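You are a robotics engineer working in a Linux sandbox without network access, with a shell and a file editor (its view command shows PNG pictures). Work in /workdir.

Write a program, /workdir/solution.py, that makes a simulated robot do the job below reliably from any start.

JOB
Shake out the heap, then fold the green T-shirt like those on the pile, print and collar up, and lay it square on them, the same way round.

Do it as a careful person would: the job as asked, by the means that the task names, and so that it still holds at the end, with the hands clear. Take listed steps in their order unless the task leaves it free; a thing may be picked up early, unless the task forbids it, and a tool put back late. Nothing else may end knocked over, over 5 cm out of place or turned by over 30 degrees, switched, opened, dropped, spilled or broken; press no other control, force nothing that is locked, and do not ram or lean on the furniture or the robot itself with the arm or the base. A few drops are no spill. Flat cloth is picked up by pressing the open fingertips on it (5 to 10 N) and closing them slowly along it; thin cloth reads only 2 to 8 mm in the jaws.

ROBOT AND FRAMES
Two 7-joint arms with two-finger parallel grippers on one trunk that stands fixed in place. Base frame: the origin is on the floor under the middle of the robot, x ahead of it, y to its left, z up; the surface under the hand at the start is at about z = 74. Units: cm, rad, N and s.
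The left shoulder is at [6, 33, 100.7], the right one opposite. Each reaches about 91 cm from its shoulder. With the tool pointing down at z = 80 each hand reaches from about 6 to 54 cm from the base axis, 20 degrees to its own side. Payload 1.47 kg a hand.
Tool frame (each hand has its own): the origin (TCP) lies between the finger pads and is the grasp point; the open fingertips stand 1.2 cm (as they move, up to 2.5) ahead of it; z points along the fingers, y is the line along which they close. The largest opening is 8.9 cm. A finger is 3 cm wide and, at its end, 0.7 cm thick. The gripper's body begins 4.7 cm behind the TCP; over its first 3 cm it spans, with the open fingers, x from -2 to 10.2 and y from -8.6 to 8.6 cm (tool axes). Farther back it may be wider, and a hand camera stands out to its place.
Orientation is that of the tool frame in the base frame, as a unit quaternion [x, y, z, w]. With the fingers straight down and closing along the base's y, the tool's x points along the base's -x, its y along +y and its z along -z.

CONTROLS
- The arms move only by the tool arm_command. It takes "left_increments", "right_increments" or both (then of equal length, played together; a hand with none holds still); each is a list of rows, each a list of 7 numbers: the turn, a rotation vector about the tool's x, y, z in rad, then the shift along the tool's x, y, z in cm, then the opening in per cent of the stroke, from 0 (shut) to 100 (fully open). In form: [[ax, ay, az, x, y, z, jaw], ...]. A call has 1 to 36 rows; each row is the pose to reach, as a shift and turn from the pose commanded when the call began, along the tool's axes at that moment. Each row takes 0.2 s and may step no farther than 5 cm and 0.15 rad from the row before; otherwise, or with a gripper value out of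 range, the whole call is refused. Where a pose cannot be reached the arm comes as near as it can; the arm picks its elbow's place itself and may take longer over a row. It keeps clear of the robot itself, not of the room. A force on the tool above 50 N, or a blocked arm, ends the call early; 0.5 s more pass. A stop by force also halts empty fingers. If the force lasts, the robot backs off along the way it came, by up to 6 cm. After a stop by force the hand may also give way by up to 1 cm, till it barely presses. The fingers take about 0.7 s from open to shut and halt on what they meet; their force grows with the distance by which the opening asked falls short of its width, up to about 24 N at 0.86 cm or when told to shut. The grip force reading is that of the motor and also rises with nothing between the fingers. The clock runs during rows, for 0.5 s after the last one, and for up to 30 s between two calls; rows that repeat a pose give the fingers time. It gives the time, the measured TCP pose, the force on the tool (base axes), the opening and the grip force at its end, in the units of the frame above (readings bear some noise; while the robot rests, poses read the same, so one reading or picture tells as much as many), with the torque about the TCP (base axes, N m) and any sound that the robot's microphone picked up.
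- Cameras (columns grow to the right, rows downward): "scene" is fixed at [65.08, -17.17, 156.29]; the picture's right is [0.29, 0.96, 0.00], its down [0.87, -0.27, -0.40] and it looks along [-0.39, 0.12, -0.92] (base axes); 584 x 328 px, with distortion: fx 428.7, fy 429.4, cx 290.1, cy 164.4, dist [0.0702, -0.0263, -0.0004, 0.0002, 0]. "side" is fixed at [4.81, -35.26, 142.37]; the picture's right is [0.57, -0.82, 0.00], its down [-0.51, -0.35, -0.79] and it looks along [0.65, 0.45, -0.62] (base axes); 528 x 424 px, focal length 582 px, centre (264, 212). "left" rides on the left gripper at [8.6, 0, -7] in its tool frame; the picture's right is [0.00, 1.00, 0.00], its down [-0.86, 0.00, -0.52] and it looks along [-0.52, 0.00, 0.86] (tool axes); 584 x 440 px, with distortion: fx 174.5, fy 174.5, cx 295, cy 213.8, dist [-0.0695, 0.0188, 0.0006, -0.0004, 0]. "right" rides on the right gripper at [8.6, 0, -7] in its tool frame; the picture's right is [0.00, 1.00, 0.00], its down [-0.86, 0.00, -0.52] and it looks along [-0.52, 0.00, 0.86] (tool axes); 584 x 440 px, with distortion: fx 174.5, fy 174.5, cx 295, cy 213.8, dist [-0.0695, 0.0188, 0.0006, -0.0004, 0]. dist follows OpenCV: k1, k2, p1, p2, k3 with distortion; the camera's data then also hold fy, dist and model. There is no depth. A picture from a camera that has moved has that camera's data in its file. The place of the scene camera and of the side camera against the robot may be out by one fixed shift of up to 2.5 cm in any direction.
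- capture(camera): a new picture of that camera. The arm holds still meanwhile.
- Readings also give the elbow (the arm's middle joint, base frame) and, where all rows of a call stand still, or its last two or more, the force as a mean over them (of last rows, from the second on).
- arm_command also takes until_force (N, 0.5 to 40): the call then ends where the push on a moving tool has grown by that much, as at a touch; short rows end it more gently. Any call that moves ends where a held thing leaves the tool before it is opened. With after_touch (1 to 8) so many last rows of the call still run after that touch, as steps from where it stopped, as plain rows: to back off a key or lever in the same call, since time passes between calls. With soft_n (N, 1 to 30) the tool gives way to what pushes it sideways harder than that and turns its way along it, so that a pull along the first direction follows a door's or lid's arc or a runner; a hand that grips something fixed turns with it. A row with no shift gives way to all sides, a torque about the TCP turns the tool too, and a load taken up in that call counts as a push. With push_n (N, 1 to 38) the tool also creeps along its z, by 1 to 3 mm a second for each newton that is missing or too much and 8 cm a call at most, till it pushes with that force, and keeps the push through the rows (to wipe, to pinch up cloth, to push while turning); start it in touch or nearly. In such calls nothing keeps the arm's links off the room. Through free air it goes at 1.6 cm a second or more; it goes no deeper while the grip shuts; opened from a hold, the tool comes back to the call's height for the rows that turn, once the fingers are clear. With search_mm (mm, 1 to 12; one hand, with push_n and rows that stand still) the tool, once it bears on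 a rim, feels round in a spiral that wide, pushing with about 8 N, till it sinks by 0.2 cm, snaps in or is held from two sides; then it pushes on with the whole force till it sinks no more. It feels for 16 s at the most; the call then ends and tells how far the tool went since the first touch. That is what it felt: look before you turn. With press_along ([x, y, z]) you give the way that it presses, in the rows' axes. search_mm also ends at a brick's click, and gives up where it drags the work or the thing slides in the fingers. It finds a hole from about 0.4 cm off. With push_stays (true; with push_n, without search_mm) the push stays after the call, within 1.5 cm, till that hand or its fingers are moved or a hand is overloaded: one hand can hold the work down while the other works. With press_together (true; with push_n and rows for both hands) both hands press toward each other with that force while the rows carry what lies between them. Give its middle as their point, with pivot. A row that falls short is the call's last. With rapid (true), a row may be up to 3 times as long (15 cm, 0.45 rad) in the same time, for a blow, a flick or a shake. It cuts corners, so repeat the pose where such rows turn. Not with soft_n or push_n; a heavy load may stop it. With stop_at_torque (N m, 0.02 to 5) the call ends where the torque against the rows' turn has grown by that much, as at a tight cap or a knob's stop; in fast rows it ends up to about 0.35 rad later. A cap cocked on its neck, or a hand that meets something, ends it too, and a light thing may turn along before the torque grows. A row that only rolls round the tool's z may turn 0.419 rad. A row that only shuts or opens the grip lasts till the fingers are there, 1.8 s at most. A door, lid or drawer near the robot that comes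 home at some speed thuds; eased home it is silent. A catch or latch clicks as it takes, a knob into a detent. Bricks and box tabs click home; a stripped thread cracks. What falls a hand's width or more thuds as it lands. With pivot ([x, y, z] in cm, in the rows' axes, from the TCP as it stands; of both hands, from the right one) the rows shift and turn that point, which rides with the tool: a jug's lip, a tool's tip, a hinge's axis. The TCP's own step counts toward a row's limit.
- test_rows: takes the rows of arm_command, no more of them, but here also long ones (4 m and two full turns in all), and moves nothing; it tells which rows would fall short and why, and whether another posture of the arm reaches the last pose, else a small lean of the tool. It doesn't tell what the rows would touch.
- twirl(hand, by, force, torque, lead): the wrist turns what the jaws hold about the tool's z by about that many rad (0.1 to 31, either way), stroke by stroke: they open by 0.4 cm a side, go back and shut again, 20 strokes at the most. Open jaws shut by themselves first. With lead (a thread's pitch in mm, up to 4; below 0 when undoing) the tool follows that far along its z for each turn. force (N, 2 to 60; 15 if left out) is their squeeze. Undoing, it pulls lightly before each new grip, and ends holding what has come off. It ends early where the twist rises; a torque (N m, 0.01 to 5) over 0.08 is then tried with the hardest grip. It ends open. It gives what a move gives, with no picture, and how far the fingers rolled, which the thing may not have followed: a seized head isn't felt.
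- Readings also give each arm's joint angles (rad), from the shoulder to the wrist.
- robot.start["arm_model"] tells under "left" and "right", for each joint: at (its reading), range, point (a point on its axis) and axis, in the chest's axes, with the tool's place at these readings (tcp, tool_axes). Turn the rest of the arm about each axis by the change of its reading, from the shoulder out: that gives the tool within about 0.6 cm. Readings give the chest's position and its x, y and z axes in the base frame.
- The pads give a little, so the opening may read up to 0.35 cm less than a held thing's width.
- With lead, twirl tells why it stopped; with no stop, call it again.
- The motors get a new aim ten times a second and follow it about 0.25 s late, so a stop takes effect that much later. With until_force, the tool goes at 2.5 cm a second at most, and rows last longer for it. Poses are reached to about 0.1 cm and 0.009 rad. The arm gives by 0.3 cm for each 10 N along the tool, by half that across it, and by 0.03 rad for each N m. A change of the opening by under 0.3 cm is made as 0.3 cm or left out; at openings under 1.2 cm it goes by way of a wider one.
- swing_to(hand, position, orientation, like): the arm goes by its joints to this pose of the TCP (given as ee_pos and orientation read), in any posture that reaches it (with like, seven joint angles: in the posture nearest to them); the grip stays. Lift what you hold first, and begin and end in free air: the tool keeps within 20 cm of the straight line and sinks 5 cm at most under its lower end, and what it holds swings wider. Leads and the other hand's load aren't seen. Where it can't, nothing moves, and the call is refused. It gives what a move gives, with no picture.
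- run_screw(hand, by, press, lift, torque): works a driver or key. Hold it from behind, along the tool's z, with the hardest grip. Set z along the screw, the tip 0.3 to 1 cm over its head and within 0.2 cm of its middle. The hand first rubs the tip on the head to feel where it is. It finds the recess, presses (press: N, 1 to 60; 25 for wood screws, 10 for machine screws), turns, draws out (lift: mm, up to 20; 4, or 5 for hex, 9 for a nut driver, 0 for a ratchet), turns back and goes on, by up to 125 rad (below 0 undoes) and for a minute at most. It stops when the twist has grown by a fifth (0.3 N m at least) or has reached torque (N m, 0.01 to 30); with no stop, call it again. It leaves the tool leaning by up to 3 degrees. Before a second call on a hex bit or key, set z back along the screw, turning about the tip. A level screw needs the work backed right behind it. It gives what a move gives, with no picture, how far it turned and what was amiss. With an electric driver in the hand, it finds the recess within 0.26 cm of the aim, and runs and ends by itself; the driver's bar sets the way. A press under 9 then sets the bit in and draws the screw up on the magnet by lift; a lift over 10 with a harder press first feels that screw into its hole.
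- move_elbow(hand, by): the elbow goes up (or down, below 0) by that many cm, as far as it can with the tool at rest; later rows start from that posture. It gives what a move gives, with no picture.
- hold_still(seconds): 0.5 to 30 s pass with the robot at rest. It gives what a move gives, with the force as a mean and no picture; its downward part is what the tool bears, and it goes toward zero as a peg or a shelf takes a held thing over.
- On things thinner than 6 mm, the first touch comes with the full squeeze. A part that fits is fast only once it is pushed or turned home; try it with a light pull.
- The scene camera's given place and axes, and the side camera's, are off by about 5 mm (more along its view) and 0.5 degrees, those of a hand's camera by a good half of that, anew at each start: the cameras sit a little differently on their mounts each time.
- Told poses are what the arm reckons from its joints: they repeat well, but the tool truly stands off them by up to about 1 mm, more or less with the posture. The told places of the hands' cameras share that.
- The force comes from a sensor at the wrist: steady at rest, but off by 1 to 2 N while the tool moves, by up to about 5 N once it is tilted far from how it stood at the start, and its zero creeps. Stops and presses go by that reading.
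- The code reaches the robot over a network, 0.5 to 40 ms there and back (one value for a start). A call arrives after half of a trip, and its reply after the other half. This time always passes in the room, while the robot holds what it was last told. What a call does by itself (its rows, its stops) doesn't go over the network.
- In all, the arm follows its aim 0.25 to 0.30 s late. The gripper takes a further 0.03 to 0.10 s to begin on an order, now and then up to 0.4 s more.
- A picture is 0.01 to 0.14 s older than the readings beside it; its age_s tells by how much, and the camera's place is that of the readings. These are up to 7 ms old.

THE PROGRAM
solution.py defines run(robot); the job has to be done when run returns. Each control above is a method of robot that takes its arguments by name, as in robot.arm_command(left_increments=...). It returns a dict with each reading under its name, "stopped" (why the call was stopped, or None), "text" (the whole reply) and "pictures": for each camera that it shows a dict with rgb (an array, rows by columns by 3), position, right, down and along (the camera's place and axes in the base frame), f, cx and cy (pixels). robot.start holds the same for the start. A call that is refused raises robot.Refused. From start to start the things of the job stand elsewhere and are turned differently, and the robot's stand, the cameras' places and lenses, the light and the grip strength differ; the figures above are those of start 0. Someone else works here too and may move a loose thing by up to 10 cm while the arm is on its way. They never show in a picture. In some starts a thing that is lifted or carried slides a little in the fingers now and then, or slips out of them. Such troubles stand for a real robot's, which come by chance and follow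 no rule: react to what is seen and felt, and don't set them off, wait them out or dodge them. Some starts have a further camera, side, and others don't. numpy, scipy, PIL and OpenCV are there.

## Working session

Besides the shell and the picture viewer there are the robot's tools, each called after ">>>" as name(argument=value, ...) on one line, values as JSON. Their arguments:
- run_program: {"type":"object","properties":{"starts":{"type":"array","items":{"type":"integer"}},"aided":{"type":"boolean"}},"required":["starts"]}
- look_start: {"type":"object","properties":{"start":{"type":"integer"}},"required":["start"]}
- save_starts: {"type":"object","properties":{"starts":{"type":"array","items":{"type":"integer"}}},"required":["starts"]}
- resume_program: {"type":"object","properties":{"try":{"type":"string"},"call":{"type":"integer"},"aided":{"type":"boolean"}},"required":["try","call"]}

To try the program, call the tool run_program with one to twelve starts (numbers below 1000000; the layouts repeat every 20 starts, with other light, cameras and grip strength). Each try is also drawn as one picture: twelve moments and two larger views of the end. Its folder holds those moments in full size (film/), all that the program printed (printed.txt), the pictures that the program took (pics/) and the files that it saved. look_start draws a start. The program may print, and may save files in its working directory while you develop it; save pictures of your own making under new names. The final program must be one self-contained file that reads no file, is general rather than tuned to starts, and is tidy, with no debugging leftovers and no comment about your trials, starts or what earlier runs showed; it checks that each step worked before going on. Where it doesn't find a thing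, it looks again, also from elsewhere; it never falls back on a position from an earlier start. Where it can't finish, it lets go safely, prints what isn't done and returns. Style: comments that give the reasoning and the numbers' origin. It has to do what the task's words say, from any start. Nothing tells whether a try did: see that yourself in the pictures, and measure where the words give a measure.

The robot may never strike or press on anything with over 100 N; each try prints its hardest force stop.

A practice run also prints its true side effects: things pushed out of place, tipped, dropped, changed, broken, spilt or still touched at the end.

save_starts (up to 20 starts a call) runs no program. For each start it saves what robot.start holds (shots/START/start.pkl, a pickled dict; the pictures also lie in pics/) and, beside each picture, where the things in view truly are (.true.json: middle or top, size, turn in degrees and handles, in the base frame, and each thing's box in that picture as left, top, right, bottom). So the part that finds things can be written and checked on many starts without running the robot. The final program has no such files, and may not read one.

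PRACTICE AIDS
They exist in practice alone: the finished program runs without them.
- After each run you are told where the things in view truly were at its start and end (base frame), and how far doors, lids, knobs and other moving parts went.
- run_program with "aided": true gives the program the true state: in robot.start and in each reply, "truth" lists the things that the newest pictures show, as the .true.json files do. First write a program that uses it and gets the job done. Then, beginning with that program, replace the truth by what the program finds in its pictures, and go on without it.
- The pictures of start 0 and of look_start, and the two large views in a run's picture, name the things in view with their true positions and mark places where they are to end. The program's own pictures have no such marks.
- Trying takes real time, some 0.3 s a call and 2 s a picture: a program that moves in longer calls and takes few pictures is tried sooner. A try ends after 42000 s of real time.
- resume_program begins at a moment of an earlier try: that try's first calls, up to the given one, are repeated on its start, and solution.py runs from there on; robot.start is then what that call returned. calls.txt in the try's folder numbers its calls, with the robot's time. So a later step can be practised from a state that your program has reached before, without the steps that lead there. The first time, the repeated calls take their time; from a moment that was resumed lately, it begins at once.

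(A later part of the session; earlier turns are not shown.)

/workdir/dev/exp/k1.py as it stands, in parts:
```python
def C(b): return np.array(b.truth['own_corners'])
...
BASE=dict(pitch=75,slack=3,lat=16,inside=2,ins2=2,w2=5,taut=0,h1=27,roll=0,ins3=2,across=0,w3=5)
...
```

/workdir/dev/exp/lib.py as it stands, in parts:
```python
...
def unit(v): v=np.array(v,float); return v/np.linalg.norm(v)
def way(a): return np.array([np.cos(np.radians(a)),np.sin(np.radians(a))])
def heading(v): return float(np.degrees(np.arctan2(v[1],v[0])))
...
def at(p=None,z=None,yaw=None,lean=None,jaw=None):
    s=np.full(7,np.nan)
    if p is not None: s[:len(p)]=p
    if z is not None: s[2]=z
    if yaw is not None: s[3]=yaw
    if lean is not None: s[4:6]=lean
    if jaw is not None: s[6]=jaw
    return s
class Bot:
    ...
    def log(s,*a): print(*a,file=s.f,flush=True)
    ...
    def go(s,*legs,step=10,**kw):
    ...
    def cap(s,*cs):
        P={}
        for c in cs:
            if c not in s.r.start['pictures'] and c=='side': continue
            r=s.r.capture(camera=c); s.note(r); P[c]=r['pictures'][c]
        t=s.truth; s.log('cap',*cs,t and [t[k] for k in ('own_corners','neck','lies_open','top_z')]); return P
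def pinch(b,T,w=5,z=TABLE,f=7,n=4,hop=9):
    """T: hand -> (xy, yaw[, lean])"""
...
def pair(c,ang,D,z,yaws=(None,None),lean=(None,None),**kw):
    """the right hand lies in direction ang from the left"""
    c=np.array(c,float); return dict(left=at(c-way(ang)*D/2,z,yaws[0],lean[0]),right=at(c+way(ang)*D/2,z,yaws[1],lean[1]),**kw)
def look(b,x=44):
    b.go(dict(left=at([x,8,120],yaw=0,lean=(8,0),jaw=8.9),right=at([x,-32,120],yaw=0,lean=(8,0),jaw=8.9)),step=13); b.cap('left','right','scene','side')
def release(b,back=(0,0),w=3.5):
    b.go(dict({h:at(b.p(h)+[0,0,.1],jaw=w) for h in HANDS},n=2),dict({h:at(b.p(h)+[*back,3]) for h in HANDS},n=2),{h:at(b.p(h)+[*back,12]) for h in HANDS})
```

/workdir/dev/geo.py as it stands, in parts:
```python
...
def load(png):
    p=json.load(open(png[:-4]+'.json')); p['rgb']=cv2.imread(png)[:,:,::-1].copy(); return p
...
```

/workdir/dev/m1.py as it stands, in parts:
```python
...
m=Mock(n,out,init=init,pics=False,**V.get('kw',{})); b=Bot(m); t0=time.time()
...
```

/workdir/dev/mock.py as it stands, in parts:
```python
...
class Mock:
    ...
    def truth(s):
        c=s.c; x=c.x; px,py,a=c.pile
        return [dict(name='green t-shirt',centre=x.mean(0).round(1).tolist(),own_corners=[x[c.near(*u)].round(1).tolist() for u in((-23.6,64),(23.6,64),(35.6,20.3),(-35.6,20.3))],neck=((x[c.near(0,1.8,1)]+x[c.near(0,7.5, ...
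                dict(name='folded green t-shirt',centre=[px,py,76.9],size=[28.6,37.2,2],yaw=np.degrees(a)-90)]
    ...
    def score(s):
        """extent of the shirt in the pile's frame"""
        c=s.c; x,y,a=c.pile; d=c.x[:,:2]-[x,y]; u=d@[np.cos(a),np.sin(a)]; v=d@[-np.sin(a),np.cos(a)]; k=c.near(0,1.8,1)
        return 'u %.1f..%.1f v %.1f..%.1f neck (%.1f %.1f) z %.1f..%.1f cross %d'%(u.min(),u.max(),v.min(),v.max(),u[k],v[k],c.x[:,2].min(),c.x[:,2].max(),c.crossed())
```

View /workdir/view/t.jpg

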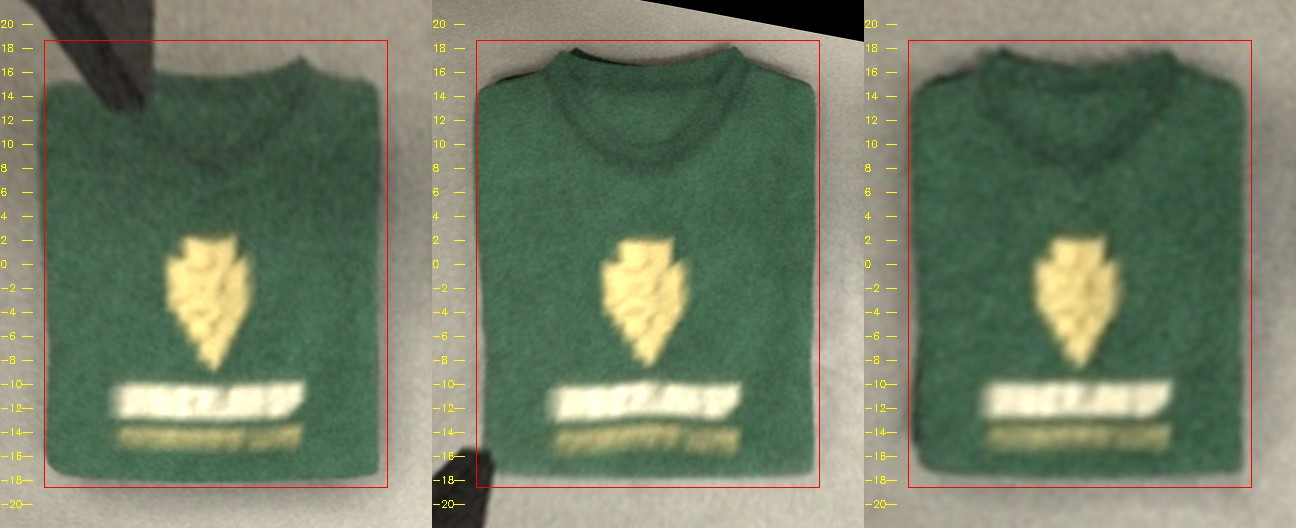

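```bash
cd /workdir; cat dev/mock.py; cat dev/m1.py; cat dev/cloth.py; cat dev/geo.py dev/orth.py
```

```text
"""Rehearsal robot around cloth.py"""
import numpy as np, cv2, pickle, json, os, time
from scipy.spatial.transform import Rotation as Rot, Slerp
from cloth import Cloth
import render, geo
from arm import Arm, spheres
HANDS=('left','right'); LAY=json.load(open('/workdir/dev/layouts.json'))
tipd=lambda w:float(np.interp(w,[0,2,3,4,5,6,7,8.9],[2.47,2.56,2.54,2.47,2.35,2.15,1.9,1.24]))
class Hand: pass
class Mock:
    class Refused(Exception): pass
    def __init__(s,n,out,aided=True,init=None,pics=True,**kw):
        s.st=st=pickle.load(open('/workdir/shots/%d/start.pkl'%(n%20),'rb')); s.rs=np.random.RandomState(n); s.aided=aided; s.out=out; s.pics=pics; os.makedirs(out,exist_ok=True)
        s.c=c=Cloth(**kw); x,y,yaw=LAY[str(n%20)]; c.pile=(x,y,np.radians(yaw+90)); c.set_boxes(); s.t=0.; s.H={}; s.film=[]; s.warn=[]; s.calls=0; s.kine=False; s.slip=0.
        for h in HANDS:
            a=s.H[h]=Hand(); a.p=np.array(st[h+'_ee_pos'],float); a.R=Rot.from_quat(st[h+'_orientation']); a.aim=(a.p.copy(),a.R); a.f=(a.p.copy(),a.R); a.w=a.wa=8.88
            a.arm=Arm(h); a.arm.q=np.array(st[h+'_joint angles']); a.ids=None; a.pinch=None; a.layers=0; a.P=a.arm.fk(a.arm.q)[2]
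        s.cast=s.rs.uniform(.85,1.15,3)*s.rs.uniform(.8,1.2); s.rays={}
        (init or (lambda m:m.heap(n)))(s)
        s.start=dict(s.reading(),arm_model=st['arm_model'],pictures={k:s.picture(k) for k in st['pictures']})
    def heap(s,n):
        f='/workdir/dev/heaps/%d.npy'%(n%12); c=s.c
        if not os.path.exists(f):
            rs=np.random.RandomState(n%12); pile=c.pile; c.pile=None; c.set_boxes(); c.flat((85,-15),np.pi,rs.rand()<.5); i=rs.randint(c.n); ids=np.where(np.linalg.norm(c.UV-c.UV[i],axis=1)<1.7)[0]; p0=c.x[ids]; m=p0.mean(0)
            for k in range(400):
                t=k*.02; g=np.array([54,-10,150.]); u=min(t/2,1); p=m+(g-m)*u*u*(3-2*u)
                if t>3.5: p=g+[5*np.sin(3*(t-3.5)+n)*min(t-3.5,1),5*np.sin(4.1*(t-3.5)),-min((t-3.5)*22,68)]
                c.step((ids,p0-m+p) if t<7 else None)
            os.makedirs(os.path.dirname(f),exist_ok=True); np.save(f,c.X); c.pile=pile; c.set_boxes()
        X=np.load(f); a=s.rs.uniform(0,7); X[:,:2]=(X[:,:2]-X[:,:2].mean(0))@np.array([[np.cos(a),np.sin(a)],[-np.sin(a),np.cos(a)]])+[4,-10]; c.X[:]=X; c.V[:]=0
        c.X[:,1]-=max(0,c.x[:,1].max()-(c.pile[1]-18))
    def note(s,*a):
        m=' '.join(map(str,a)); s.warn.append('t%.1f '%s.t+m); print('   !! t%.1f'%s.t,m,flush=True)
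    def floor(s,p):
        x,y,a=s.c.pile; d=p[:2]-[x,y]; u=d@[np.cos(a),np.sin(a)]; v=d@[-np.sin(a),np.cos(a)]
        return 77.5 if abs(u)<17.8 and abs(v)<13.9 else 74.
    def contact(s,a):
        M=a.R.as_matrix(); T=[a.p+M@[x,y*(a.w/2+.3),tipd(a.w)] for x in(-1.5,1.5) for y in(-1,1)]
        return min(t[2]-s.floor(t) for t in T)
    def tick(s):
        ids=[];tg=[]; c=s.c
        for h,a in s.H.items():
            k=.155; lerp=lambda A,B:(A[0]+(B[0]-A[0])*k,A[1]*Rot.from_rotvec((A[1].inv()*B[1]).as_rotvec()*k))
            a.f=lerp(a.f,a.aim); a.p,a.R=lerp((a.p,a.R),a.f); w0=a.w; a.w=max(a.w+np.clip(a.wa-a.w,-.25,.25),a.layers*.12 if a.wa<.3 else 0)
            if getattr(a,'push',False):
                dz=-np.clip(s.contact(a)-.15,-.1,.06); a.p=a.p+[0,0,dz]; a.f=(a.f[0]+[0,0,dz],a.f[1]); a.off+=dz; a.aim=(a.aim[0]+[0,0,dz],a.aim[1])
            if s.kine: a.layers=4*(a.wa<.3); continue
            if a.ids is not None and a.w>w0+1e-6 and a.w>a.layers*.12+.6: a.ids=a.pinch=None; a.layers=0; c.still=0
            if a.ids is None and a.w<w0-1e-6 and a.wa<w0:
                L=a.R.inv().apply(c.x-a.p); T=tipd(w0); low=s.contact(a)<.6
                if low:
                    z=a.R.as_matrix()[:,2]; e=np.cross(a.R.as_matrix()[:,1],[0,0,1.]); e/=np.linalg.norm(e); tip=a.p+z*T; g=np.cross([0,0,1.],e); g*=np.sign(g@a.R.as_matrix()[:,1])
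                    d=c.x-tip; u,v=d@e,d@g; m=(np.abs(u)<1.6)&(np.abs(v)<w0/2+.5)&(d[:,2]<4)
                    if (m&(np.abs(v)>w0/2-2.2)).sum()>=2: a.ids=np.where(m)[0]; a.pinch=(u[m],v[m],d[m,2],w0/2+.5,e,g,c.x[m,2]-np.array([s.floor(p) for p in c.x[m]])); a.mode='table'
                elif a.w<3.5 or ((np.abs(L[:,0])<1.6)&(np.abs(np.abs(L[:,1])-w0/2)<.4)&(L[:,2]<T)&(L[:,2]>-2)).any() or a.w<1:
                    m=(np.abs(L[:,0])<1.7)&(np.abs(L[:,1])<w0/2+.3)&(L[:,2]<T+.3)&(L[:,2]>-3)
                    if m.sum()>=1 and a.wa<w0: a.ids=np.where(m)[0]; a.pinch=(L[m],w0/2+.3); a.mode='air'
                if a.ids is not None:
                    a.layers=max(1,len(a.ids)/(3.2 if a.mode=='air' else 5)); a.loc=None
                    U=c.UV[a.ids]; s.grips=getattr(s,'grips',[])+[(round(s.t,1),h,a.mode,len(U),U.mean(0).round(1).tolist(),float(np.ptp(U,axis=0).max().round(1)))]; print('   grip',s.grips[-1],flush=True)
            if a.ids is not None:
                if a.loc is None or a.w<w0-1e-6:
                    if a.mode=='table':
                        u,v,dz,W,e,g,hz=a.pinch; k=min(1,max(a.w,.9)/2/(W-.5)); tip=a.p+a.R.as_matrix()[:,2]*tipd(a.w); r=np.sqrt(1-k*k); hz=np.minimum(hz,1.5)
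                        top=v[np.argmin(np.abs(v))]; one=(v.min()>-W+2.2)|(v.max()<W-2.2)
                        rise=(W-np.abs(v))*r*.9
                        P=tip+u[:,None]*e+(v*k+np.sign(v)*np.minimum(np.abs(v),1)*hz*r*.6)[:,None]*g; P[:,2]+=dz+rise
                        a.loc=a.R.inv().apply(P-a.p)
                    else:
                        L,W=a.pinch; a.loc=L.copy(); k=max(a.w/2,.5); a.loc[:,1]=np.clip(L[:,1],-k,k) if np.ptp(L[:,1])>2*k+9 else (L[:,1]-L[:,1].mean())*min(1,2*k/(np.ptp(L[:,1])+1e-6))+np.clip(L[:,1].mean(),-k+.5,k-.5)
                ids.append(a.ids); tg.append(a.p+a.R.apply(a.loc))
        if not s.kine: c.step((np.concatenate(ids),np.vstack(tg)) if ids else None)
        s.t+=.02
    def check(s,poses):
        S={}; short=None
        for h,a in s.H.items():
            p,R=poses.get(h,a.aim)
            if h in poses:
                q,ep,er,P=a.arm.ik(p,R.as_matrix())
                if ep>.3 or er>.03: short='%s out of reach by %.1f cm %.2f rad at %s q %s'%(h,ep,er,p.round(0),q.round(1))
                a.arm.q=q; a.P=P
                if max(abs(q[4]),abs(q[6]))>3.05: s.near[h+' j5/j7 limit']=min(3.05-max(abs(q[4]),abs(q[6])),s.near.get(h+' j5/j7 limit',0))
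            X=S[h]=spheres(p,R.as_matrix(),a.P,a.w); B=X[2:]
            for name,gap in (('table',np.where(B[:,0]>19,B[:,2]-B[:,3]-74,9).min()),('wall',min((95.5-B[:,0]-B[:,3]).min(),(56-B[:,1]-B[:,3]).min())),
                ('bottles',(np.linalg.norm(X[:,:3]-np.clip(X[:,:3],[29.5,-79,74],[34.5,-54,91]),axis=1)-X[:,3]).min()),('glasses',(np.linalg.norm(X[:,:3]-np.clip(X[:,:3],[27,-79,74],[45,-54,82]),axis=1)-X[:,3]).min()),
                ('trunk',(np.linalg.norm(X[:12,:3]-np.clip(X[:12,:3],[-8,-8,60],[8,8,150]),axis=1)-X[:12,3]).min())):
                if gap<.5: s.near[h+' '+name]=min(gap,s.near.get(h+' '+name,9))
        D=np.linalg.norm(S['left'][:,None,:3]-S['right'][None,:,:3],axis=2)-S['left'][:,None,3]-S['right'][None,:,3]
        if D.min()<1.5: s.near['arms']=min(D.min(),s.near.get('arms',9))
        return short
    def arm_command(s,left_increments=None,right_increments=None,rapid=False,push_n=None,until_force=None,**kw):
        rows={h:np.array(r,float) for h,r in (('left',left_increments),('right',right_increments)) if r is not None}; n=len(next(iter(rows.values()))); s.calls+=1; s.near={}; text=''
        if not 1<=n<=36 or any(len(r)!=n for r in rows.values()) or (rapid and push_n): raise s.Refused('rows')
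        T={}
        for h,r in rows.items():
            a=s.H[h]; p,R=a.aim; T[h]=[(p,R,a.wa)]+[(p+R.apply(x[3:6]),R*Rot.from_rotvec(x[:3]),x[6]*.0888) for x in r]; k=3 if rapid else 1; a.push=bool(push_n); a.off=0.
            for A,B in zip(T[h],T[h][1:]):
                rv=(A[1].inv()*B[1]).as_rotvec()
                if np.linalg.norm(A[0]-B[0])>5*k+1e-6 or np.linalg.norm(rv)>(.15*k if np.abs(rv[:2]).max()>1e-3 else max(.419,.15*k))+1e-6 or not 0<=B[2]<=8.8801: raise s.Refused('step')
        for i in range(n):
            short=s.check({h:t[i+1][:2] for h,t in T.items()})
            if short and not text: s.note(short); text='out of reach'
            for k in range(1,11):
                for h,t in T.items():
                    a=s.H[h]; A,B=t[i],t[i+1]; a.aim=(A[0]+(B[0]-A[0])*k/10+[0,0,a.off],A[1]*Rot.from_rotvec((A[1].inv()*B[1]).as_rotvec()*k/10)); a.wa=B[2]
                s.tick()
        for k in range(25): s.tick()
        for h in rows:
            a=s.H[h]; a.push=False
            if s.contact(a)<-.6: s.note(h,'digs in by %.1f'%-s.contact(a))
        for k in range(6): s.tick()
        for k,g in s.near.items(): s.note('near',k,'%.1f'%g)
        s.snap(); return dict(s.reading(),text=text)
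    def snap(s,label=''):
        if s.kine: return
        im=render.views(s.c,'%d t%.1f %s'%(s.calls,s.t,label))
        for a,col in zip(s.H.values(),((255,0,0),(0,0,255))): cv2.circle(im,(int((50-a.p[1])*5),int((100-a.p[0])*5)),4,col,1)
        cv2.imwrite('%s/f%03d.jpg'%(s.out,s.calls),im)
    def hold_still(s,seconds):
        for k in range(int(seconds/.02)): s.tick()
        return s.reading()
    def truth(s):
        c=s.c; x=c.x; px,py,a=c.pile
        return [dict(name='green t-shirt',centre=x.mean(0).round(1).tolist(),own_corners=[x[c.near(*u)].round(1).tolist() for u in((-23.6,64),(23.6,64),(35.6,20.3),(-35.6,20.3))],neck=((x[c.near(0,1.8,1)]+x[c.near(0,7.5,0)]+x[c.near(7.3,0)]*.5+x[c.near(-7.3,0)]*.5)/3).round(1).tolist(),lies_open=0,top_z=float(x[:,2].max())),
                dict(name='folded green t-shirt',centre=[px,py,76.9],size=[28.6,37.2,2],yaw=np.degrees(a)-90)]
    def reading(s):
        r=dict(t=round(s.t,2),stopped=None,text='',pictures={})
        for h,a in s.H.items():
            r.update({h+'_ee_pos':a.aim[0].round(2).tolist(),h+'_orientation':a.aim[1].as_quat().round(4).tolist(),h+'_ft_force':[0,0,0],h+'_grip_width':round(a.w,2),h+'_grip_force':24. if a.wa<.3 else 0.,h+'_joint angles':a.arm.q.round(2).tolist(),h+'_elbow':a.P[3].tolist()})
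        if s.aided: r['truth']=s.truth()
        return r
    def picture(s,cam):
        p={k:v for k,v in s.st['pictures'][cam].items() if k!='rgb'}; h,w=s.st['pictures'][cam]['rgb'].shape[:2]
        if cam in HANDS:
            a=s.H[cam]; p.update(position=a.p+a.R.apply([8.6,0,-7]),right=a.R.apply([0,1,0]),down=a.R.apply([-.857,0,-.515]),along=a.R.apply([-.515,0,.857]))
        if not s.pics: p['rgb']=np.zeros((h,w,3),np.uint8); return p
        import scenery; p['rgb']=scenery.shoot(s,cam,p,w,h); return p
    def capture(s,camera):
        if camera not in s.st['pictures']: raise s.Refused('camera')
        s.calls+=1; r=dict(stopped=None,text='',pictures={camera:s.picture(camera)}); p=r['pictures'][camera]
        if s.pics:
            f='%s/%03d_%s'%(s.out,s.calls,camera); geo.save(f+'.png',p['rgb']); json.dump({k:np.asarray(v).tolist() for k,v in p.items() if k!='rgb'},open(f+'.json','w'))
        if s.aided: r['truth']=s.truth()
        return r
    def score(s):
        """extent of the shirt in the pile's frame"""
        c=s.c; x,y,a=c.pile; d=c.x[:,:2]-[x,y]; u=d@[np.cos(a),np.sin(a)]; v=d@[-np.sin(a),np.cos(a)]; k=c.near(0,1.8,1)
        return 'u %.1f..%.1f v %.1f..%.1f neck (%.1f %.1f) z %.1f..%.1f cross %d'%(u.min(),u.max(),v.min(),v.max(),u[k],v[k],c.x[:,2].min(),c.x[:,2].max(),c.crossed())
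import sys,os,glob,numpy as np,pickle,time
sys.path.insert(0,'/workdir/dev')
from mock import *; from tile import tile
exec(open('/workdir/dev/exp/lib.py').read()); exec(open('/workdir/dev/exp/k1.py').read())
name=sys.argv[1]; n=int(sys.argv[2]); stages=sys.argv[3]; V=dict(BASE,**eval('dict(%s)'%(sys.argv[4] if len(sys.argv)>4 else ''))); out='/tmp/m/'+name
os.system('rm -rf '+out); os.makedirs(out); os.chdir(out)
def init(m):
    c=m.c
    if stages[0]=='u':
        c.flat((85,-8),np.pi,1) if V.get('up',1) else c.flat((85,-28),np.pi,0)
        c.X[:,2]+=4
    elif stages[0]=='f': c.flat((87,-14),np.radians(170),1) if V.get('F',1) else c.flat((22,-14),np.radians(8),1); c.X[:,2]+=4
    else: c.X[:]=np.load('/tmp/m/%s.npy'%V['src'])
    for k in range(60): c.step()
m=Mock(n,out,init=init,pics=False,**V.get('kw',{})); b=Bot(m); t0=time.time()
r=pickle.load(open('/tmp/m/%s.pkl'%V['src'],'rb')) if 'src' in V else None
for s in stages:
    if s=='u': unfold(b,V)
    if s=='s': shoulders(b,V)
    if s=='f': r=sides(b,V)
    if s=='p': finish(b,V,*r); print(m.score())
    if s=='b': finish_b(b,V,*r); print(m.score())
    if s=='t': r=tuck(b,V,*r)
    if s=='d': drag(b,V,*r); print(m.score())
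    pickle.dump(r,open('/tmp/m/%s_%s.pkl'%(name,s),'wb')); np.save('/tmp/m/%s_%s.npy'%(name,s),m.c.X)
print('sim %.0f real %.0f'%(m.t,time.time()-t0),'cross',m.c.crossed())
F=sorted(glob.glob('f*.jpg')); F=[F[i] for i in V['show'] if i<len(F)] if 'show' in V else F; tile([cv2.imread(f) for f in F],'/workdir/view/%s.jpg'%name,5,400,324)
"""Rehearsal cloth: small-step XPBD T-shirt with self contact. Units cm, s."""
import numpy as np, cv2
from scipy.spatial import Delaunay
from jit import jit
HS=16383
@jit
def broad(X:'v',V:'v',nv:'n',T:'i',nt:'n',E:'i',ne:'n',R:'v',m:'s',horizon:'s',head:'i',nxt:'i',item:'i',LO:'v',HI:'v',VF:'i',EE:'i',cnt:'i',cap:'n'):
    for i in range(HS+1): head[i]=-1
    k=0
    for t in range(nt):
        a=X[T[3*t]]; b=X[T[3*t+1]]; c=X[T[3*t+2]]
        lo=min(min(a,b),c)-m; hi=max(max(a,b),c)+m; LO[t]=lo; HI[t]=hi
        lo=(lo+500.)*0.4; hi=(hi+500.)*0.4
        for ix in range(int(vx(lo)),min(int(vx(hi)),int(vx(lo))+3)+1):
            for iy in range(int(vy(lo)),min(int(vy(hi)),int(vy(lo))+3)+1):
                for iz in range(int(vz(lo)),min(int(vz(hi)),int(vz(lo))+3)+1):
                    h=(ix*1009+iy*31+iz*7919)&HS; item[k]=t; nxt[k]=head[h]; head[h]=k; k+=1
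    n=0
    for i in range(nv):
        p=X[i]; q=(p+500.)*0.4; k=head[(int(vx(q))*1009+int(vy(q))*31+int(vz(q))*7919)&HS]
        while k>=0:
            t=item[k]; k=nxt[k]
            if anygt(LO[t],p) or anygt(p,HI[t]): continue
            if T[3*t]==i or T[3*t+1]==i or T[3*t+2]==i: continue
            if n<cap: VF[2*n]=i; VF[2*n+1]=t; n+=1
    cnt[0]=n
    for i in range(HS+1): head[i]=-1
    n=0
    for e in range(ne):
        i0=E[2*e]; i1=E[2*e+1]; a=X[i0]; b=X[i1]; lo=min(a,b); hi=max(a,b); LO[e]=lo-m; HI[e]=hi+m
        q=((a+b)*0.5+500.)*0.4; cx=int(vx(q)); cy=int(vy(q)); cz=int(vz(q))
        for ix in range(cx-1,cx+2):
            for iy in range(cy-1,cy+2):
                for iz in range(cz-1,cz+2):
                    k=head[(ix*1009+iy*31+iz*7919)&HS]
                    while k>=0:
                        t=k; k=nxt[k]
                        if anygt(LO[t],hi) or anygt(lo,HI[t]): continue
                        j0=E[2*t]; j1=E[2*t+1]
                        if j0==i0 or j0==i1 or j1==i0 or j1==i1: continue
                        c=X[j0]; d1=b-a; d2=X[j1]-c; r=a-c; aa=dot(d1,d1); ee=dot(d2,d2); f=dot(d2,r); cc=dot(d1,r); bb=dot(d1,d2)
                        u=min(max((bb*f-cc*ee)/(aa*ee-bb*bb+1e-6),0.),1.); w=min(max((bb*u+f)/ee,0.),1.); u=min(max((bb*w-cc)/aa,0.),1.)
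                        r=r+d1*u-d2*w
                        if dot(r,r)<m*m and n<cap: EE[2*n]=e; EE[2*n+1]=t; n+=1
        h=(cx*1009+cy*31+cz*7919)&HS; nxt[e]=head[h]; head[h]=e
    cnt[1]=n
    return 0
@jit
def narrow(X:'v',V:'v',W:'f',T:'i',E:'i',VF:'i',EE:'i',cnt:'i',th:'s',hz:'s',CI:'i',CD:'v',cap:'n',off:'i'):
    n=0
    for k in range(cnt[0]):
        i=VF[2*k]; t=VF[2*k+1]*3; ia=T[t]; ib=T[t+1]; ic=T[t+2]
        a=X[ia]; e1=X[ib]-a; e2=X[ic]-a; p=X[i]-a; d11=dot(e1,e1); d12=dot(e1,e2); d22=dot(e2,e2); p1=dot(p,e1); p2=dot(p,e2)
        den=1./(d11*d22-d12*d12+1e-9); u=(d22*p1-d12*p2)*den; v=(d11*p2-d12*p1)*den; w=1.-u-v
        if min(min(u,v),w)<-0.2: continue
        u=max(u,0.); v=max(v,0.); w=max(w,0.); den=1./(u+v+w); u*=den; v*=den; w*=den
        d=p-e1*u-e2*v; l=sqrt(dot(d,d))+1e-9; d=d/l
        r=V[i]-V[ia]*w-V[ib]*u-V[ic]*v
        if l>th+0.04+max(-dot(r,d),0.)*hz*1.5 or n>=cap: continue
        if off[i]+off[ia]+off[ib]+off[ic]>0: continue
        m=W[i]+W[ia]*w*w+W[ib]*u*u+W[ic]*v*v
        if m<0.03: continue
        CI[4*n]=i; CI[4*n+1]=ia; CI[4*n+2]=ib; CI[4*n+3]=ic; CD[2*n]=vec(1.,-w,-u,-v); CD[2*n+1]=vec(vx(d),vy(d),vz(d),1./m); n+=1
    for k in range(cnt[1]):
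        t=EE[2*k]*2; i=E[t]; ia=E[t+1]; t=EE[2*k+1]*2; ib=E[t]; ic=E[t+1]
        a=X[i]; c=X[ib]; e1=X[ia]-a; e2=X[ic]-c; r=a-c; aa=dot(e1,e1); ee=dot(e2,e2); f=dot(e2,r); cc=dot(e1,r); bb=dot(e1,e2)
        u=(bb*f-cc*ee)/(aa*ee-bb*bb+1e-5); w=(bb*u+f)/ee
        if min(u,w)<-0.1 or max(u,w)>1.1: continue
        w=min(max(w,0.),1.); u=min(max((bb*w-cc)/aa,0.),1.)
        d=r+e1*u-e2*w; l=sqrt(dot(d,d))+1e-9; d=d/l; v=1.-u; z=1.-w
        r=V[i]*v+V[ia]*u-V[ib]*z-V[ic]*w
        if l>th+0.02+max(-dot(r,d),0.)*hz*1.5 or n>=cap: continue
        if off[i]+off[ia]+off[ib]+off[ic]>0: continue
        m=W[i]*v*v+W[ia]*u*u+W[ib]*z*z+W[ic]*w*w
        if m<0.03: continue
        CI[4*n]=i; CI[4*n+1]=ia; CI[4*n+2]=ib; CI[4*n+3]=ic; CD[2*n]=vec(v,u,-z,-w); CD[2*n+1]=vec(vx(d),vy(d),vz(d),1./m); n+=1
    return n
@jit
def sub(X:'v',P:'v',V:'v',W:'f',nv:'n',E:'i',EL:'f',ne:'n',B:'i',BK:'v',BA:'f',nb:'n',CI:'i',CD:'v',nc:'n',BOX:'v',nbox:'n',h:'s',steps:'n',th:'s',mu:'s',mug:'s',damp:'s',soft:'s',al:'s',visc:'s'):
    g=vec(0.,0.,-981.)*h; up=vec(0.,0.,1.)
    for it in range(steps):
        for i in range(nv):
            v=V[i]
            if W[i]>0.: v=v*damp+g
            P[i]=X[i]; X[i]=X[i]+v*h
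        for e in range(ne):
            i=E[2*e]; j=E[2*e+1]; a=X[i]; b=X[j]; d=a-b; l=sqrt(dot(d,d))+1e-9; c=l-EL[e]; wi=W[i]; wj=W[j]
            c=max(c,c*soft)
            d=d*(c/(l*(wi+wj+al))); X[i]=a-d*wi; X[j]=b+d*wj
        for e in range(nb):
            i=B[4*e]; j=B[4*e+1]; m=B[4*e+2]; n=B[4*e+3]; k=BK[e]; a=X[i]; b=X[j]; c=X[m]; d=X[n]
            k0=vx(k); k1=vy(k); k2=vz(k); k3=vw(k); q=(b-a)*k1+(c-a)*k2+(d-a)*k3; v=P[i]; v=q-((P[j]-v)*k1+(P[m]-v)*k2+(P[n]-v)*k3)
            q=(q+v*visc)*BA[e]
            X[i]=a-q*(k0*W[i]); X[j]=b-q*(k1*W[j]); X[m]=c-q*(k2*W[m]); X[n]=d-q*(k3*W[n])
        for e in range(nc):
            i=CI[4*e]; j=CI[4*e+1]; m=CI[4*e+2]; n=CI[4*e+3]; k=CD[2*e]; nn=CD[2*e+1]; a=X[i]; b=X[j]; c=X[m]; d=X[n]
            k1=vy(k); k2=vz(k); k3=vw(k); q=(b-a)*k1+(c-a)*k2+(d-a)*k3; l=th-dot(q,nn)
            if l<=0.: continue
            v=P[i]; v=q-((P[j]-v)*k1+(P[m]-v)*k2+(P[n]-v)*k3); vn=dot(v,nn); l=min(l,max(-vn,0.)+0.002); v=v-nn*vn
            q=(nn*l-v*min(mu*l/(sqrt(dot(v,v))+1e-9),1.))*vw(nn); q=vec(vx(q),vy(q),vz(q))
            X[i]=a+q*(vx(k)*W[i]); X[j]=b+q*(k1*W[j]); X[m]=c+q*(k2*W[m]); X[n]=d+q*(k3*W[n])
        for i in range(nv):
            a=X[i]
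            if W[i]>0. and vz(a)<6.:
                for e in range(nbox):
                    q=a-BOX[4*e]; k=BOX[4*e+1]; k0=BOX[4*e+2]; k1=cross(up,k0); q=vec(dot(q,k0),dot(q,k1),vz(q))
                    d=q-min(max(q,-k),k); l=dot(d,d)
                    if l>0.25: continue
                    l=sqrt(l)
                    if l<1e-6: nn=up; l=0.05
                    else: nn=(k0*vx(d)+k1*vy(d)+up*vz(d))/l; l=0.5-l
                    v=a-P[i]; vn=dot(v,nn); l=min(l,max(-vn,0.)+0.01); v=v-nn*vn
                    a=a+nn*l-v*min(mug*BOX[4*e+3]*l/(sqrt(dot(v,v))+1e-9),1.)
                X[i]=a
            V[i]=(a-P[i])/h
    return 0
@jit
def crossings(X:'v',T:'i',VF:'i',cnt:'i',NB:'i',NS:'i',off:'i'):
    n=0
    for k in range(cnt[0]):
        i=VF[2*k]; t=VF[2*k+1]*3; ia=T[t]; ib=T[t+1]; ic=T[t+2]; a=X[ia]; e1=X[ib]-a; e2=X[ic]-a; nn=cross(e1,e2); p=X[i]-a; s=dot(p,nn)
        for q in range(NS[i],NS[i+1]):
            j=NB[q]
            if j==ia or j==ib or j==ic: continue
            r=X[j]-a; u=dot(r,nn)
            if u*s>=0.: continue
            r=p+(r-p)*(s/(s-u)); u=dot(cross(e1,r),nn); v=dot(cross(r,e2),nn)
            if u>0. and v>0. and u+v<dot(nn,nn):
                n+=1
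                if abs(s)<abs(dot(X[j]-a,nn)): off[i]=1
                else: off[j]=1
    return n
# half outline (lateral, below the collar points)
HALF=dict(neck=(7.3,0.),sh=(20.5,7.6),S=(35.6,20.3),cuff=(27.3,31.6),pit=(23.3,29.5),hem=(23.6,64.))
def mesh(d=1.6):
    def seg(a,b,first=False):
        a,b=np.array(a),np.array(b); n=max(1,round(np.linalg.norm(b-a)/d)); return [a+(b-a)*t for t in np.arange(0 if first else 1,n+1)/n]
    H=HALF; top=seg(H['neck'],H['sh'],True)+seg(H['sh'],H['S']); cuff=seg(H['S'],H['cuff'])[:-1]; side=seg(H['cuff'],H['pit'],True)+seg(H['pit'],H['hem'])
    hem=seg(H['hem'],(-H['hem'][0],64.))[:-1]; mir=lambda L:[p*[-1,1] for p in L[::-1]]
    UV=[]; PAN=[]; T=[]; shared={}; TP=[]
    for pan,depth in ((0,7.5),(1,1.8)):
        n=12 if pan==0 else 9; neck=[np.array([-7.3*np.cos(a),depth*np.sin(a)]) for a in (np.arange(1,n+2)*np.pi/(n+2) if pan==0 else np.arccos(1-2*np.arange(1,n)/n))]
        parts=[(top,1),(cuff,0),(side,1),(hem,0),(mir(side),1),(mir(cuff),0),(mir(top),1),(neck,0)]
        Bd=np.array([p for L,_ in parts for p in L]); sm=[k for L,k in parts for p in L]; poly=Bd.astype(np.float32)
        G=np.array([(i*d+(j%2)*d/2+pan*.5*d,j*d*.866+pan*.45) for j in range(50) for i in range(-26,26)])
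        G=G[[cv2.pointPolygonTest(poly,tuple(map(float,p)),True)>.62*d for p in G]]
        Pt=np.vstack([Bd,G]); tri=Delaunay(Pt).simplices; tri=tri[[cv2.pointPolygonTest(poly,tuple(map(float,Pt[t].mean(0))),True)>.05 for t in tri]]
        ids=[]
        for k,p in enumerate(Pt):
            if k<len(sm) and sm[k]:
                key=tuple(np.round(p,3))
                if key not in shared: shared[key]=len(UV); UV.append(p); PAN.append(.5)
                ids.append(shared[key])
            else: ids.append(len(UV)); UV.append(p); PAN.append(pan)
        ids=np.array(ids); PANa=np.array(PAN)
        for t in ids[tri]:
            if pan==1 and (PANa[t]==.5).all(): continue
            T.append(t); TP.append(pan)
    return np.array(UV),np.array(PAN),np.array(T,np.int32),np.array(TP)
class Cloth:
    def __init__(s,ell=1.25,mu=.5,mug=.5,damp=1.6,th=.26):
        s.UV,s.PAN,s.T,s.TP=mesh(); s.n=n=len(s.UV); s.h=1/2000; s.mu,s.mug,s.damp,s.th=mu,mug,damp,th
        U=s.UV; ed={}
        for k,t in enumerate(s.T):
            for a in range(3): ed.setdefault(tuple(sorted((t[a],t[(a+1)%3]))),[]).append((t[(a+2)%3],s.TP[k]))
        keys=list(ed); rs=np.random.RandomState(0); keys=[keys[i] for i in rs.permutation(len(keys))]
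        s.E=np.array(keys,np.int32); s.EL=np.linalg.norm(U[s.E[:,0]]-U[s.E[:,1]],axis=1).astype(np.float32)
        cr=lambda a,b:abs(a[0]*b[1]-a[1]*b[0]); cot=lambda a,b:a@b/cr(a,b); B=[];K=[];A=[]
        for (i,j) in keys:
            o=ed[i,j]
            if len(o)!=2 or o[0][1]!=o[1][1]: continue
            m,q=o[0][0],o[1][0]; e=U[j]-U[i]
            c1,c2,c3,c4=cot(e,U[m]-U[i]),cot(e,U[q]-U[i]),cot(-e,U[m]-U[j]),cot(-e,U[q]-U[j])
            k=np.array([c3+c4,c1+c2,-c1-c3,-c2-c4]); ar=(cr(e,U[m]-U[i])+cr(e,U[q]-U[i]))/2
            kap=981*ell**3/ar/2.2*s.h**2; B.append((i,j,m,q)); K.append(k); A.append(kap/(1+kap*11*(k@k)))
        s.B=np.array(B,np.int32); s.BK=np.array(K,np.float32); s.BA=np.array(A,np.float32)
        nb=[[] for _ in range(n)]
        for i,j in keys: nb[i].append(j); nb[j].append(i)
        s.NB=np.array(sum(nb,[]),np.int32); s.NS=np.cumsum([0]+[len(x) for x in nb]).astype(np.int32)
        s.X=np.zeros((n,4),np.float32); s.V=s.X.copy(); s.P=s.X.copy(); s.W=np.ones(n,np.float32); s.off=np.zeros(n,np.int32)
        s.pile=None; s.set_boxes(); s.tick=0; s.ncross=0; s.still=0
    O=np.array([50,0,74.])
    def set_boxes(s):
        bx=[((59,-16.7,74-4),(36,65.2,4),0,1),((-2,0,70),(20,46,4),0,1),((44.5,-65,74),(17.5,13.8,2.2),0,1)]
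        if s.pile is not None: bx.append(((*s.pile[:2],74),(17.8,13.9,3.5),s.pile[2],1.2))
        s.BOX=np.array([[[*(np.array(c)-s.O),0],[*(np.array(h)-.42),0],[np.cos(a),np.sin(a),0,0],[m]*4] for c,h,a,m in bx],np.float32)
    @property
    def x(s): return s.X[:,:3]+s.O
    def flat(s,top,ang,face_up,z=74.35):
        """collar middle at top; hem lies in direction ang"""
        u=np.array([np.cos(ang),np.sin(ang)]); v=np.array([-u[1],u[0]])*(1 if face_up else -1)
        s.X[:,:2]=np.array(top)+s.UV[:,:1]*v+s.UV[:,1:]*u-s.O[:2]; s.X[:,2]=z-74+(.5-s.PAN)*.3*(1 if face_up else -1); s.V[:]=0; s.still=0
    def near(s,u,v,pan=None):
        d=np.linalg.norm(s.UV-[u,v],axis=1)
        if pan is not None: d[s.PAN==1-pan]=99
        return int(np.argmin(d))
    def crossed(s): return crossings(s.X,s.T,WORK[5],WORK[7],s.NB,s.NS,np.zeros(s.n,np.int32))
    def step(s,pins=None):
        """20 ms; pins = (indices, world targets)"""
        s.W[:]=1; moving=False
        if pins is not None and len(pins[0]):
            s.W[pins[0]]=0; vp=(pins[1]-s.O-s.X[pins[0],:3])/.02; moving=np.abs(vp).max()>.05
        if moving: s.still=0
        if s.still>15: return
        w=WORK
        for k in range(5):
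            if s.W.min()==0: s.V[pins[0],:3]=vp
            if k==0 or (k==3 and s.vmax>25):
                s.vmax=float(np.abs(s.V[:,:3]).max())
                broad(s.X,s.V,s.n,s.T,len(s.T),s.E,len(s.E),s.X,s.th+(.55 if s.vmax>10 else .3),0.,*w[:8],CAP)
                pass
            s.nc=narrow(s.X,s.V,s.W,s.T,s.E,w[5],w[6],w[7],s.th,.004,w[8],w[9],CAP,s.off)
            sub(s.X,s.P,s.V,s.W,s.n,s.E,s.EL,len(s.E),s.B,s.BK,s.BA,len(s.B),w[8],w[9],s.nc,s.BOX,len(s.BOX),s.h,8,s.th,s.mu,s.mug,1-s.damp*s.h,.08,.15,10.)
        s.still=s.still+1 if np.percentile(np.abs(s.V[:,:3]).max(1),99)<1.2 else 0
CAP=400000
WORK=[np.zeros(HS+1,np.int32),np.zeros(400000,np.int32),np.zeros(400000,np.int32),np.zeros((12000,4),np.float32),np.zeros((12000,4),np.float32),
      np.zeros(2*CAP,np.int32),np.zeros(2*CAP,np.int32),np.zeros(2,np.int32),np.zeros(4*CAP,np.int32),np.zeros((2*CAP,4),np.float32)]
import numpy as np, cv2, json, pickle
def project(p, P):
    P=np.asarray(P,float); d=P-np.asarray(p['position'])
    x=d@np.asarray(p['right']); y=d@np.asarray(p['down']); z=d@np.asarray(p['along'])
    zz=np.maximum(z,1e-3); a=x/zz; b=y/zz
    k=p.get('dist'); ok=z>1
    if k is not None:
        k1,k2,p1,p2,k3=k; r2=a*a+b*b
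        ok&=r2<(6.5 if p['f']<250 else 1.3)
        s=1+k1*r2+k2*r2**2+k3*r2**3
        a,b=a*s+2*p1*a*b+p2*(r2+2*a*a), b*s+p1*(r2+2*b*b)+2*p2*a*b
    u=p['f']*a+p['cx']; v=p.get('fy',p['f'])*b+p['cy']
    return np.stack([np.where(ok,u,-1e4),np.where(ok,v,-1e4)],-1)
def ortho(p,z=74,x=(10,95),y=(-90,60),s=6):
    X,Y=np.meshgrid(x[1]-(np.arange(int((x[1]-x[0])*s))+.5)/s, y[1]-(np.arange(int((y[1]-y[0])*s))+.5)/s,indexing='ij')
    uv=project(p,np.stack([X,Y,np.full_like(X,z)],-1)).astype(np.float32)
    return cv2.remap(p['rgb'],uv[...,0],uv[...,1],cv2.INTER_CUBIC)
def grid(im,x=(10,95),y=(-90,60),s=6):
    im=im.copy()
    for v in range(int(np.ceil(x[0]/10))*10,int(x[1])+1,10):
        r=int((x[1]-v)*s); ov=im.copy(); cv2.line(ov,(0,r),(im.shape[1],r),(255,255,0),1); im=cv2.addWeighted(ov,.35,im,.65,0); cv2.putText(im,str(v),(2,r-2),0,.4,(255,255,0),1)
    for v in range(int(np.ceil(y[0]/10))*10,int(y[1])+1,10):
        c=int((y[1]-v)*s); ov=im.copy(); cv2.line(ov,(c,0),(c,im.shape[0]),(255,255,0),1); im=cv2.addWeighted(ov,.35,im,.65,0); cv2.putText(im,str(v),(c+2,12),0,.4,(255,255,0),1)
    return im
def load(png):
    p=json.load(open(png[:-4]+'.json')); p['rgb']=cv2.imread(png)[:,:,::-1].copy(); return p
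def save(name,rgb): cv2.imwrite(name,rgb[:,:,::-1])
import sys; sys.path.insert(0,'/workdir/dev')
from geo import *; from tile import tile
k=dict(x=(15,100),y=(-60,45),s=6); ims=[]
for f in sys.argv[2:]:
    im=grid(ortho(load(f),74.4,**k),**k); im=np.clip(im.astype(float)*1.25,0,255).astype(np.uint8)[:,:,::-1].copy()
    cv2.putText(im,f.replace('runs/','').replace('/pics',''),(30,30),0,.5,(0,255,255),1); ims.append(im)
tile(ims,'view/t.jpg',int(sys.argv[1]),630,510)
```

```bash
cd /workdir/dev; cat > exp/j1.py <<'EOF'
def frame(b):
    c=C(b)[:,:2]; n=np.array(b.truth['neck'][:2]); u=unit((c[0]+c[1])/2-n); v=np.array([-u[1],u[0]])
    return n-u*3.5,u,v,v@(c[1]-c[0])>0
def zhalf(b,V):
    top,u,v,up=frame(b); lat=V['lat2']; dep=(lat-7.3)*.576+V['inside']
    P=sorted([(top+k*lat*v+dep*u) for k in (1,-1)],key=lambda t:-t[1]); ang=heading(P[1]-P[0]); F=(u[0]<0)==up; b.log('zhalf',P,F)
    yaws=lambda a:(a+180+V['ty'],a-V['ty'])
    pinch(b,dict(left=(P[0],yaws(ang)[0]),right=(P[1],yaws(ang)[1])),w=5)
    D=2*lat+V['taut2']; Lt=V['Lt']; th=V['thF'] if F else V['thN']; e=way(th); a=th-90 if F else th-270; fold=np.array(V['cF'] if F else V['cN'])-e*Lt/2; Lh=64-dep; Lb=64-Lt; T=Lt-dep
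    hold=lambda s,z,ln=0,**k:pair(fold+e*s,a,D,TABLE+z,yaws(a),(-e*ln,-e*ln),**k); mid=(P[0]+P[1])/2
    b.go(pair(mid+u*12,ang,D,102),hold(Lb+2,Lh+4,ease=True),hold(Lb+4,Lh+4,n=3),step=11); b.cap('scene','side')
    b.go(hold(Lb,Lh),hold(-V['over'],T+V['dh']),step=6); b.cap('scene','side','left')
    b.go(hold(3,T-6),hold(T-3,6,V['roll2']*.7),hold(T+V['pull2'],2.8,V['roll2']),step=5); b.cap('scene','side')
    release(b,e*2.5*V['roll2']/45,3); look(b,40)
    return fold+e*Lt,th
def jfinal(b,V,top0,th):
    c=C(b)[:,:2]; n=np.array(b.truth['neck'][:2]); e=way(th); r=way(th-90); top=n+e*3.5; h=(top-(c[0]+c[1])/2)@e; L=(64+h)/2-.3; W=V['W']
    v1=max(h+V['hin'],6); v2=L-V['fin']; D=v2-v1; b.log('j',top,h,L,D)
    yaws=lambda a:(a+V['yl'],a+V['yr']) if th<90 else (a+V['ylN'],a+V['yrN'])
    pinch(b,dict(left=(top+r*W/2-e*v1,yaws(th)[0]),right=(top+r*W/2-e*v2,yaws(th)[1])),w=V['w4'])
    P=b.pile; pc=np.array(P['centre'][:2]); B=P['yaw']+90; eB=way(B); nrm=way(B+90); Z=77.3; off=L/2-(v1+v2)/2; edge=pc-nrm*W/2+eB*off; mid=top+r*W/2-e*(v1+v2)/2; D+=V['taut4']
    def hold(s,z,ln,**k):
        t=np.radians(ln); return pair(edge+nrm*(s-2.5*np.sin(t)),B-180,D,Z+z+2.5*np.cos(t),yaws(B),(nrm*ln,nrm*ln),**k)
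    air=lambda c,a,z,**k:pair(c,a-180,D,z,yaws(a),**k); H=V['H4']; q=mid-r*18; g=edge-nrm*8
    b.go(air(mid-r*2,th,84),air(q,th,126),*[air(q+(g-q)*t,th+(B-th)*t,128+2*t) for t in np.linspace(0,1,2 if th<90 else 8)[1:]],hold(-2,H+4,30,n=2),hold(-2,H+4,30,n=3),step=9); b.cap('scene','side','left','right')
    b.go(hold(4,H,35),hold(W+V['over4'],V['h4'],V['rollm']),step=5); b.cap('left','right','scene','side')
    b.go(hold(W-3,V['h4']-7,V['rollm']),hold(3,4,V['roll4']),hold(V['end4'],1.5,V['roll4']),step=4); b.cap('left','right','scene','side')
    release(b,-nrm*3*V['roll4']/45,2.5); look(b); b.go(dict(left=at([*(pc-[8,0]),108]))); b.cap('left')
BASE.update(lat2=16,ty=-15,taut2=-.5,Lt=35.2,thF=10,thN=165,cF=(55,-20),cN=(52,-18),over=0,dh=0,roll2=0,pull2=0,W=27.6,hin=1.8,fin=2,yl=180,yr=0,ylN=0,yrN=-180,w4=5,taut4=0,H4=48,over4=0,h4=26,rollm=55,roll4=40,end4=0)
EOF
python3 - <<'EOF'
s=open('/workdir/dev/m1.py').read()
s=s.replace("exec(open('/workdir/dev/exp/k1.py').read())","exec(open('/workdir/dev/exp/k1.py').read()); exec(open('/workdir/dev/exp/j1.py').read())")
s=s.replace("elif stages[0]=='f':","elif stages[0] in 'fz':")
s=s.replace("    if s=='t':","    if s=='z': r=zhalf(b,V)\n    if s=='j': jfinal(b,V,*r); print(m.score())\n    if s=='t':")
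open('/workdir/dev/m1.py','w').write(s)
EOF
(python3 m1.py jF 5 zj "" > /tmp/jF.log 2>&1 &) ; python3 m1.py jN 2 zj "F=0" > /tmp/jN.log 2>&1; sleep 5; cat /tmp/jF.log /tmp/jN.log; python3 -c "
import json;print(json.load(open('layouts.json')))"
```

```text
   grip (3.2, 'left', 'table', 13, [-16.6, 7.3], 5.1)
   grip (3.2, 'right', 'table', 14, [15.9, 7.2], 5.1)
   !! t15.1 near right j5/j7 limit -0.1
   !! t19.0 left digs in by 0.7
   !! t19.2 near right j5/j7 limit -0.3
   grip (19.8, 'left', 'table', 42, [13.5, 30.5], 48.0)
   grip (19.8, 'right', 'table', 2, [12.0, 33.3], 1.6)
   !! t21.2 near right j5/j7 limit -0.3
   !! t24.6 near right j5/j7 limit -0.3
   !! t24.6 near arms -2.6
   !! t27.0 near arms -6.7
   !! t29.6 near arms -1.1
   !! t29.6 near right j5/j7 limit -0.6
   grip (2.8, 'left', 'table', 13, [15.4, 7.1], 4.2)
   grip (2.8, 'right', 'table', 12, [-16.2, 7.5], 4.4)
   !! t14.7 near right j5/j7 limit -0.1
   !! t17.8 near arms 1.0
   grip (18.4, 'left', 'table', 50, [15.4, 36.9], 55.9)
   grip (18.4, 'right', 'table', 13, [13.9, 32.8], 5.6)
   !! t25.4 near arms -4.7
   !! t27.8 near arms -8.8
   !! t30.4 near arms -1.9
   !! t34.7 near arms -0.1
   !! t34.7 near right j5/j7 limit -0.1
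u -15.4..18.5 v -18.9..13.0 neck (16.5 -7.2) z 74.1..84.4 cross 320
sim 36 real 102 cross 320
{'0': [51.6, 26.1, -82.0], '1': [44.9, 28.5, -82.0], '2': [51.8, 29.1, -97.0], '3': [53.6, 26.8, -101.0], '4': [47.5, 26.4, -101.0], '5': [50.2, 27.5, -89.0], '6': [47.9, 25.8, -85.0], '7': [50.3, 31.0, -91.0], '8': [45.5, 24.8, -78.0], '9': [49.2, 26.7, -98.0], '10': [48.3, 27.7, -96.0], '11': [46.7, 28.8, -89.0], '12': [49.5, 25.5, -90.0], '13': [52.5, 24.3, -95.0], '14': [52.4, 26.1, -90.0], '15': [47.2, 28.3, -89.0], '16': [55.5, 24.8, -78.0], '17': [46.6, 29.1, -85.0], '18': [50.6, 28.1, -93.0], '19': [52.9, 27.7, -102.0]}
```

```bash
cd /workdir; sleep 20; cat /tmp/jF.log | tail -3; cat dev/arm.py; ls -la view/jF.jpg view/jN.jpg
```

```text
   !! t33.7 near right j5/j7 limit -0.1
u -11.8..18.8 v -15.3..13.9 neck (11.6 -1.5) z 77.1..85.1 cross 644
sim 35 real 127 cross 644
import numpy as np, pickle
from scipy.spatial.transform import Rotation as Rot
AM=pickle.load(open('/workdir/shots/0/start.pkl','rb'))['arm_model']; CH=np.array([0,0,100.69])
def rod(a,t):
    K=np.array([[0,-a[2],a[1]],[a[2],0,-a[0]],[-a[1],a[0],0]]); return np.eye(3)+np.sin(t)*K+(1-np.cos(t))*K@K
class Arm:
    def __init__(s,h):
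        m=AM[h]; s.h=h; s.q0=np.array(m['at']); s.q=s.q0.copy(); s.lim=np.array(m['range']); s.P=np.array(m['point'])+CH; s.A=np.array(m['axis']); s.A/=np.linalg.norm(s.A,axis=1,keepdims=True)
        s.tcp=np.array(m['tcp'])+CH; s.R0=Rot.from_matrix(np.array(m['tool_axes']).T).as_matrix()
    def fk(s,q):
        R=np.eye(3); t=np.zeros(3); P=[];A=[]
        for i in range(7):
            p=R@s.P[i]+t; a=R@s.A[i]; P.append(p); A.append(a); D=rod(a,q[i]-s.q0[i]); R=D@R; t=D@(t-p)+p
        return R@s.tcp+t,R@s.R0,np.array(P),np.array(A)
    def ik(s,p,R,q=None,n=30):
        q=(s.q if q is None else q).copy(); q[0]+=q[2]*np.cos(q[1]); q[2]=0; keep=[0,1,3,4,5,6]; lim=s.lim.copy(); lim[4]=lim[6]=-9,9; lim[3,0]=.42
        for it in range(n):
            x,Rx,P,A=s.fk(q); e=np.r_[(p-x)/30,Rot.from_matrix(R@Rx.T).as_rotvec()]
            if np.abs(e).max()<3e-4: break
            J=np.vstack([np.cross(A,x-P).T/30,A.T])[:,keep]; d=J.T@np.linalg.solve(J@J.T+1e-4*np.eye(6),e)
            q[keep]+=d*min(1,.3/np.abs(d).max()); q=np.clip(q,lim[:,0],lim[:,1])
        x,Rx,P,A=s.fk(q); return q,np.linalg.norm(p-x),Rot.from_matrix(R@Rx.T).magnitude(),P
def spheres(p,R,P,w=6):
    """rough hull: fingers, body, camera, wrist, forearm, upper arm"""
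    T=[([0,w/2+.4,1],1.2),([0,-w/2-.4,1],1.2),([0,w/2+1.5,-4.5],2.2),([0,-w/2-1.5,-4.5],2.2),([8,0,-8],3.2),([0,0,-10],4.5),([0,0,-15],4.5),([0,0,-20],4.5),([0,0,-25],5)]
    S=[(*(p+R@c),r) for c,r in T]
    S+=[(*(P[3]+(P[4]-P[3])*t),5.2) for t in np.linspace(0,1,7)]+[(*(P[0]+(P[2]-P[0])*t),5.5) for t in (0,.33,.66,1)]
    return np.array(S)
-rw-r--r-- 1 agent agent 167458 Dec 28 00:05 view/jF.jpg
-rw-r--r-- 1 agent agent 172698 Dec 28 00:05 view/jN.jpg
```

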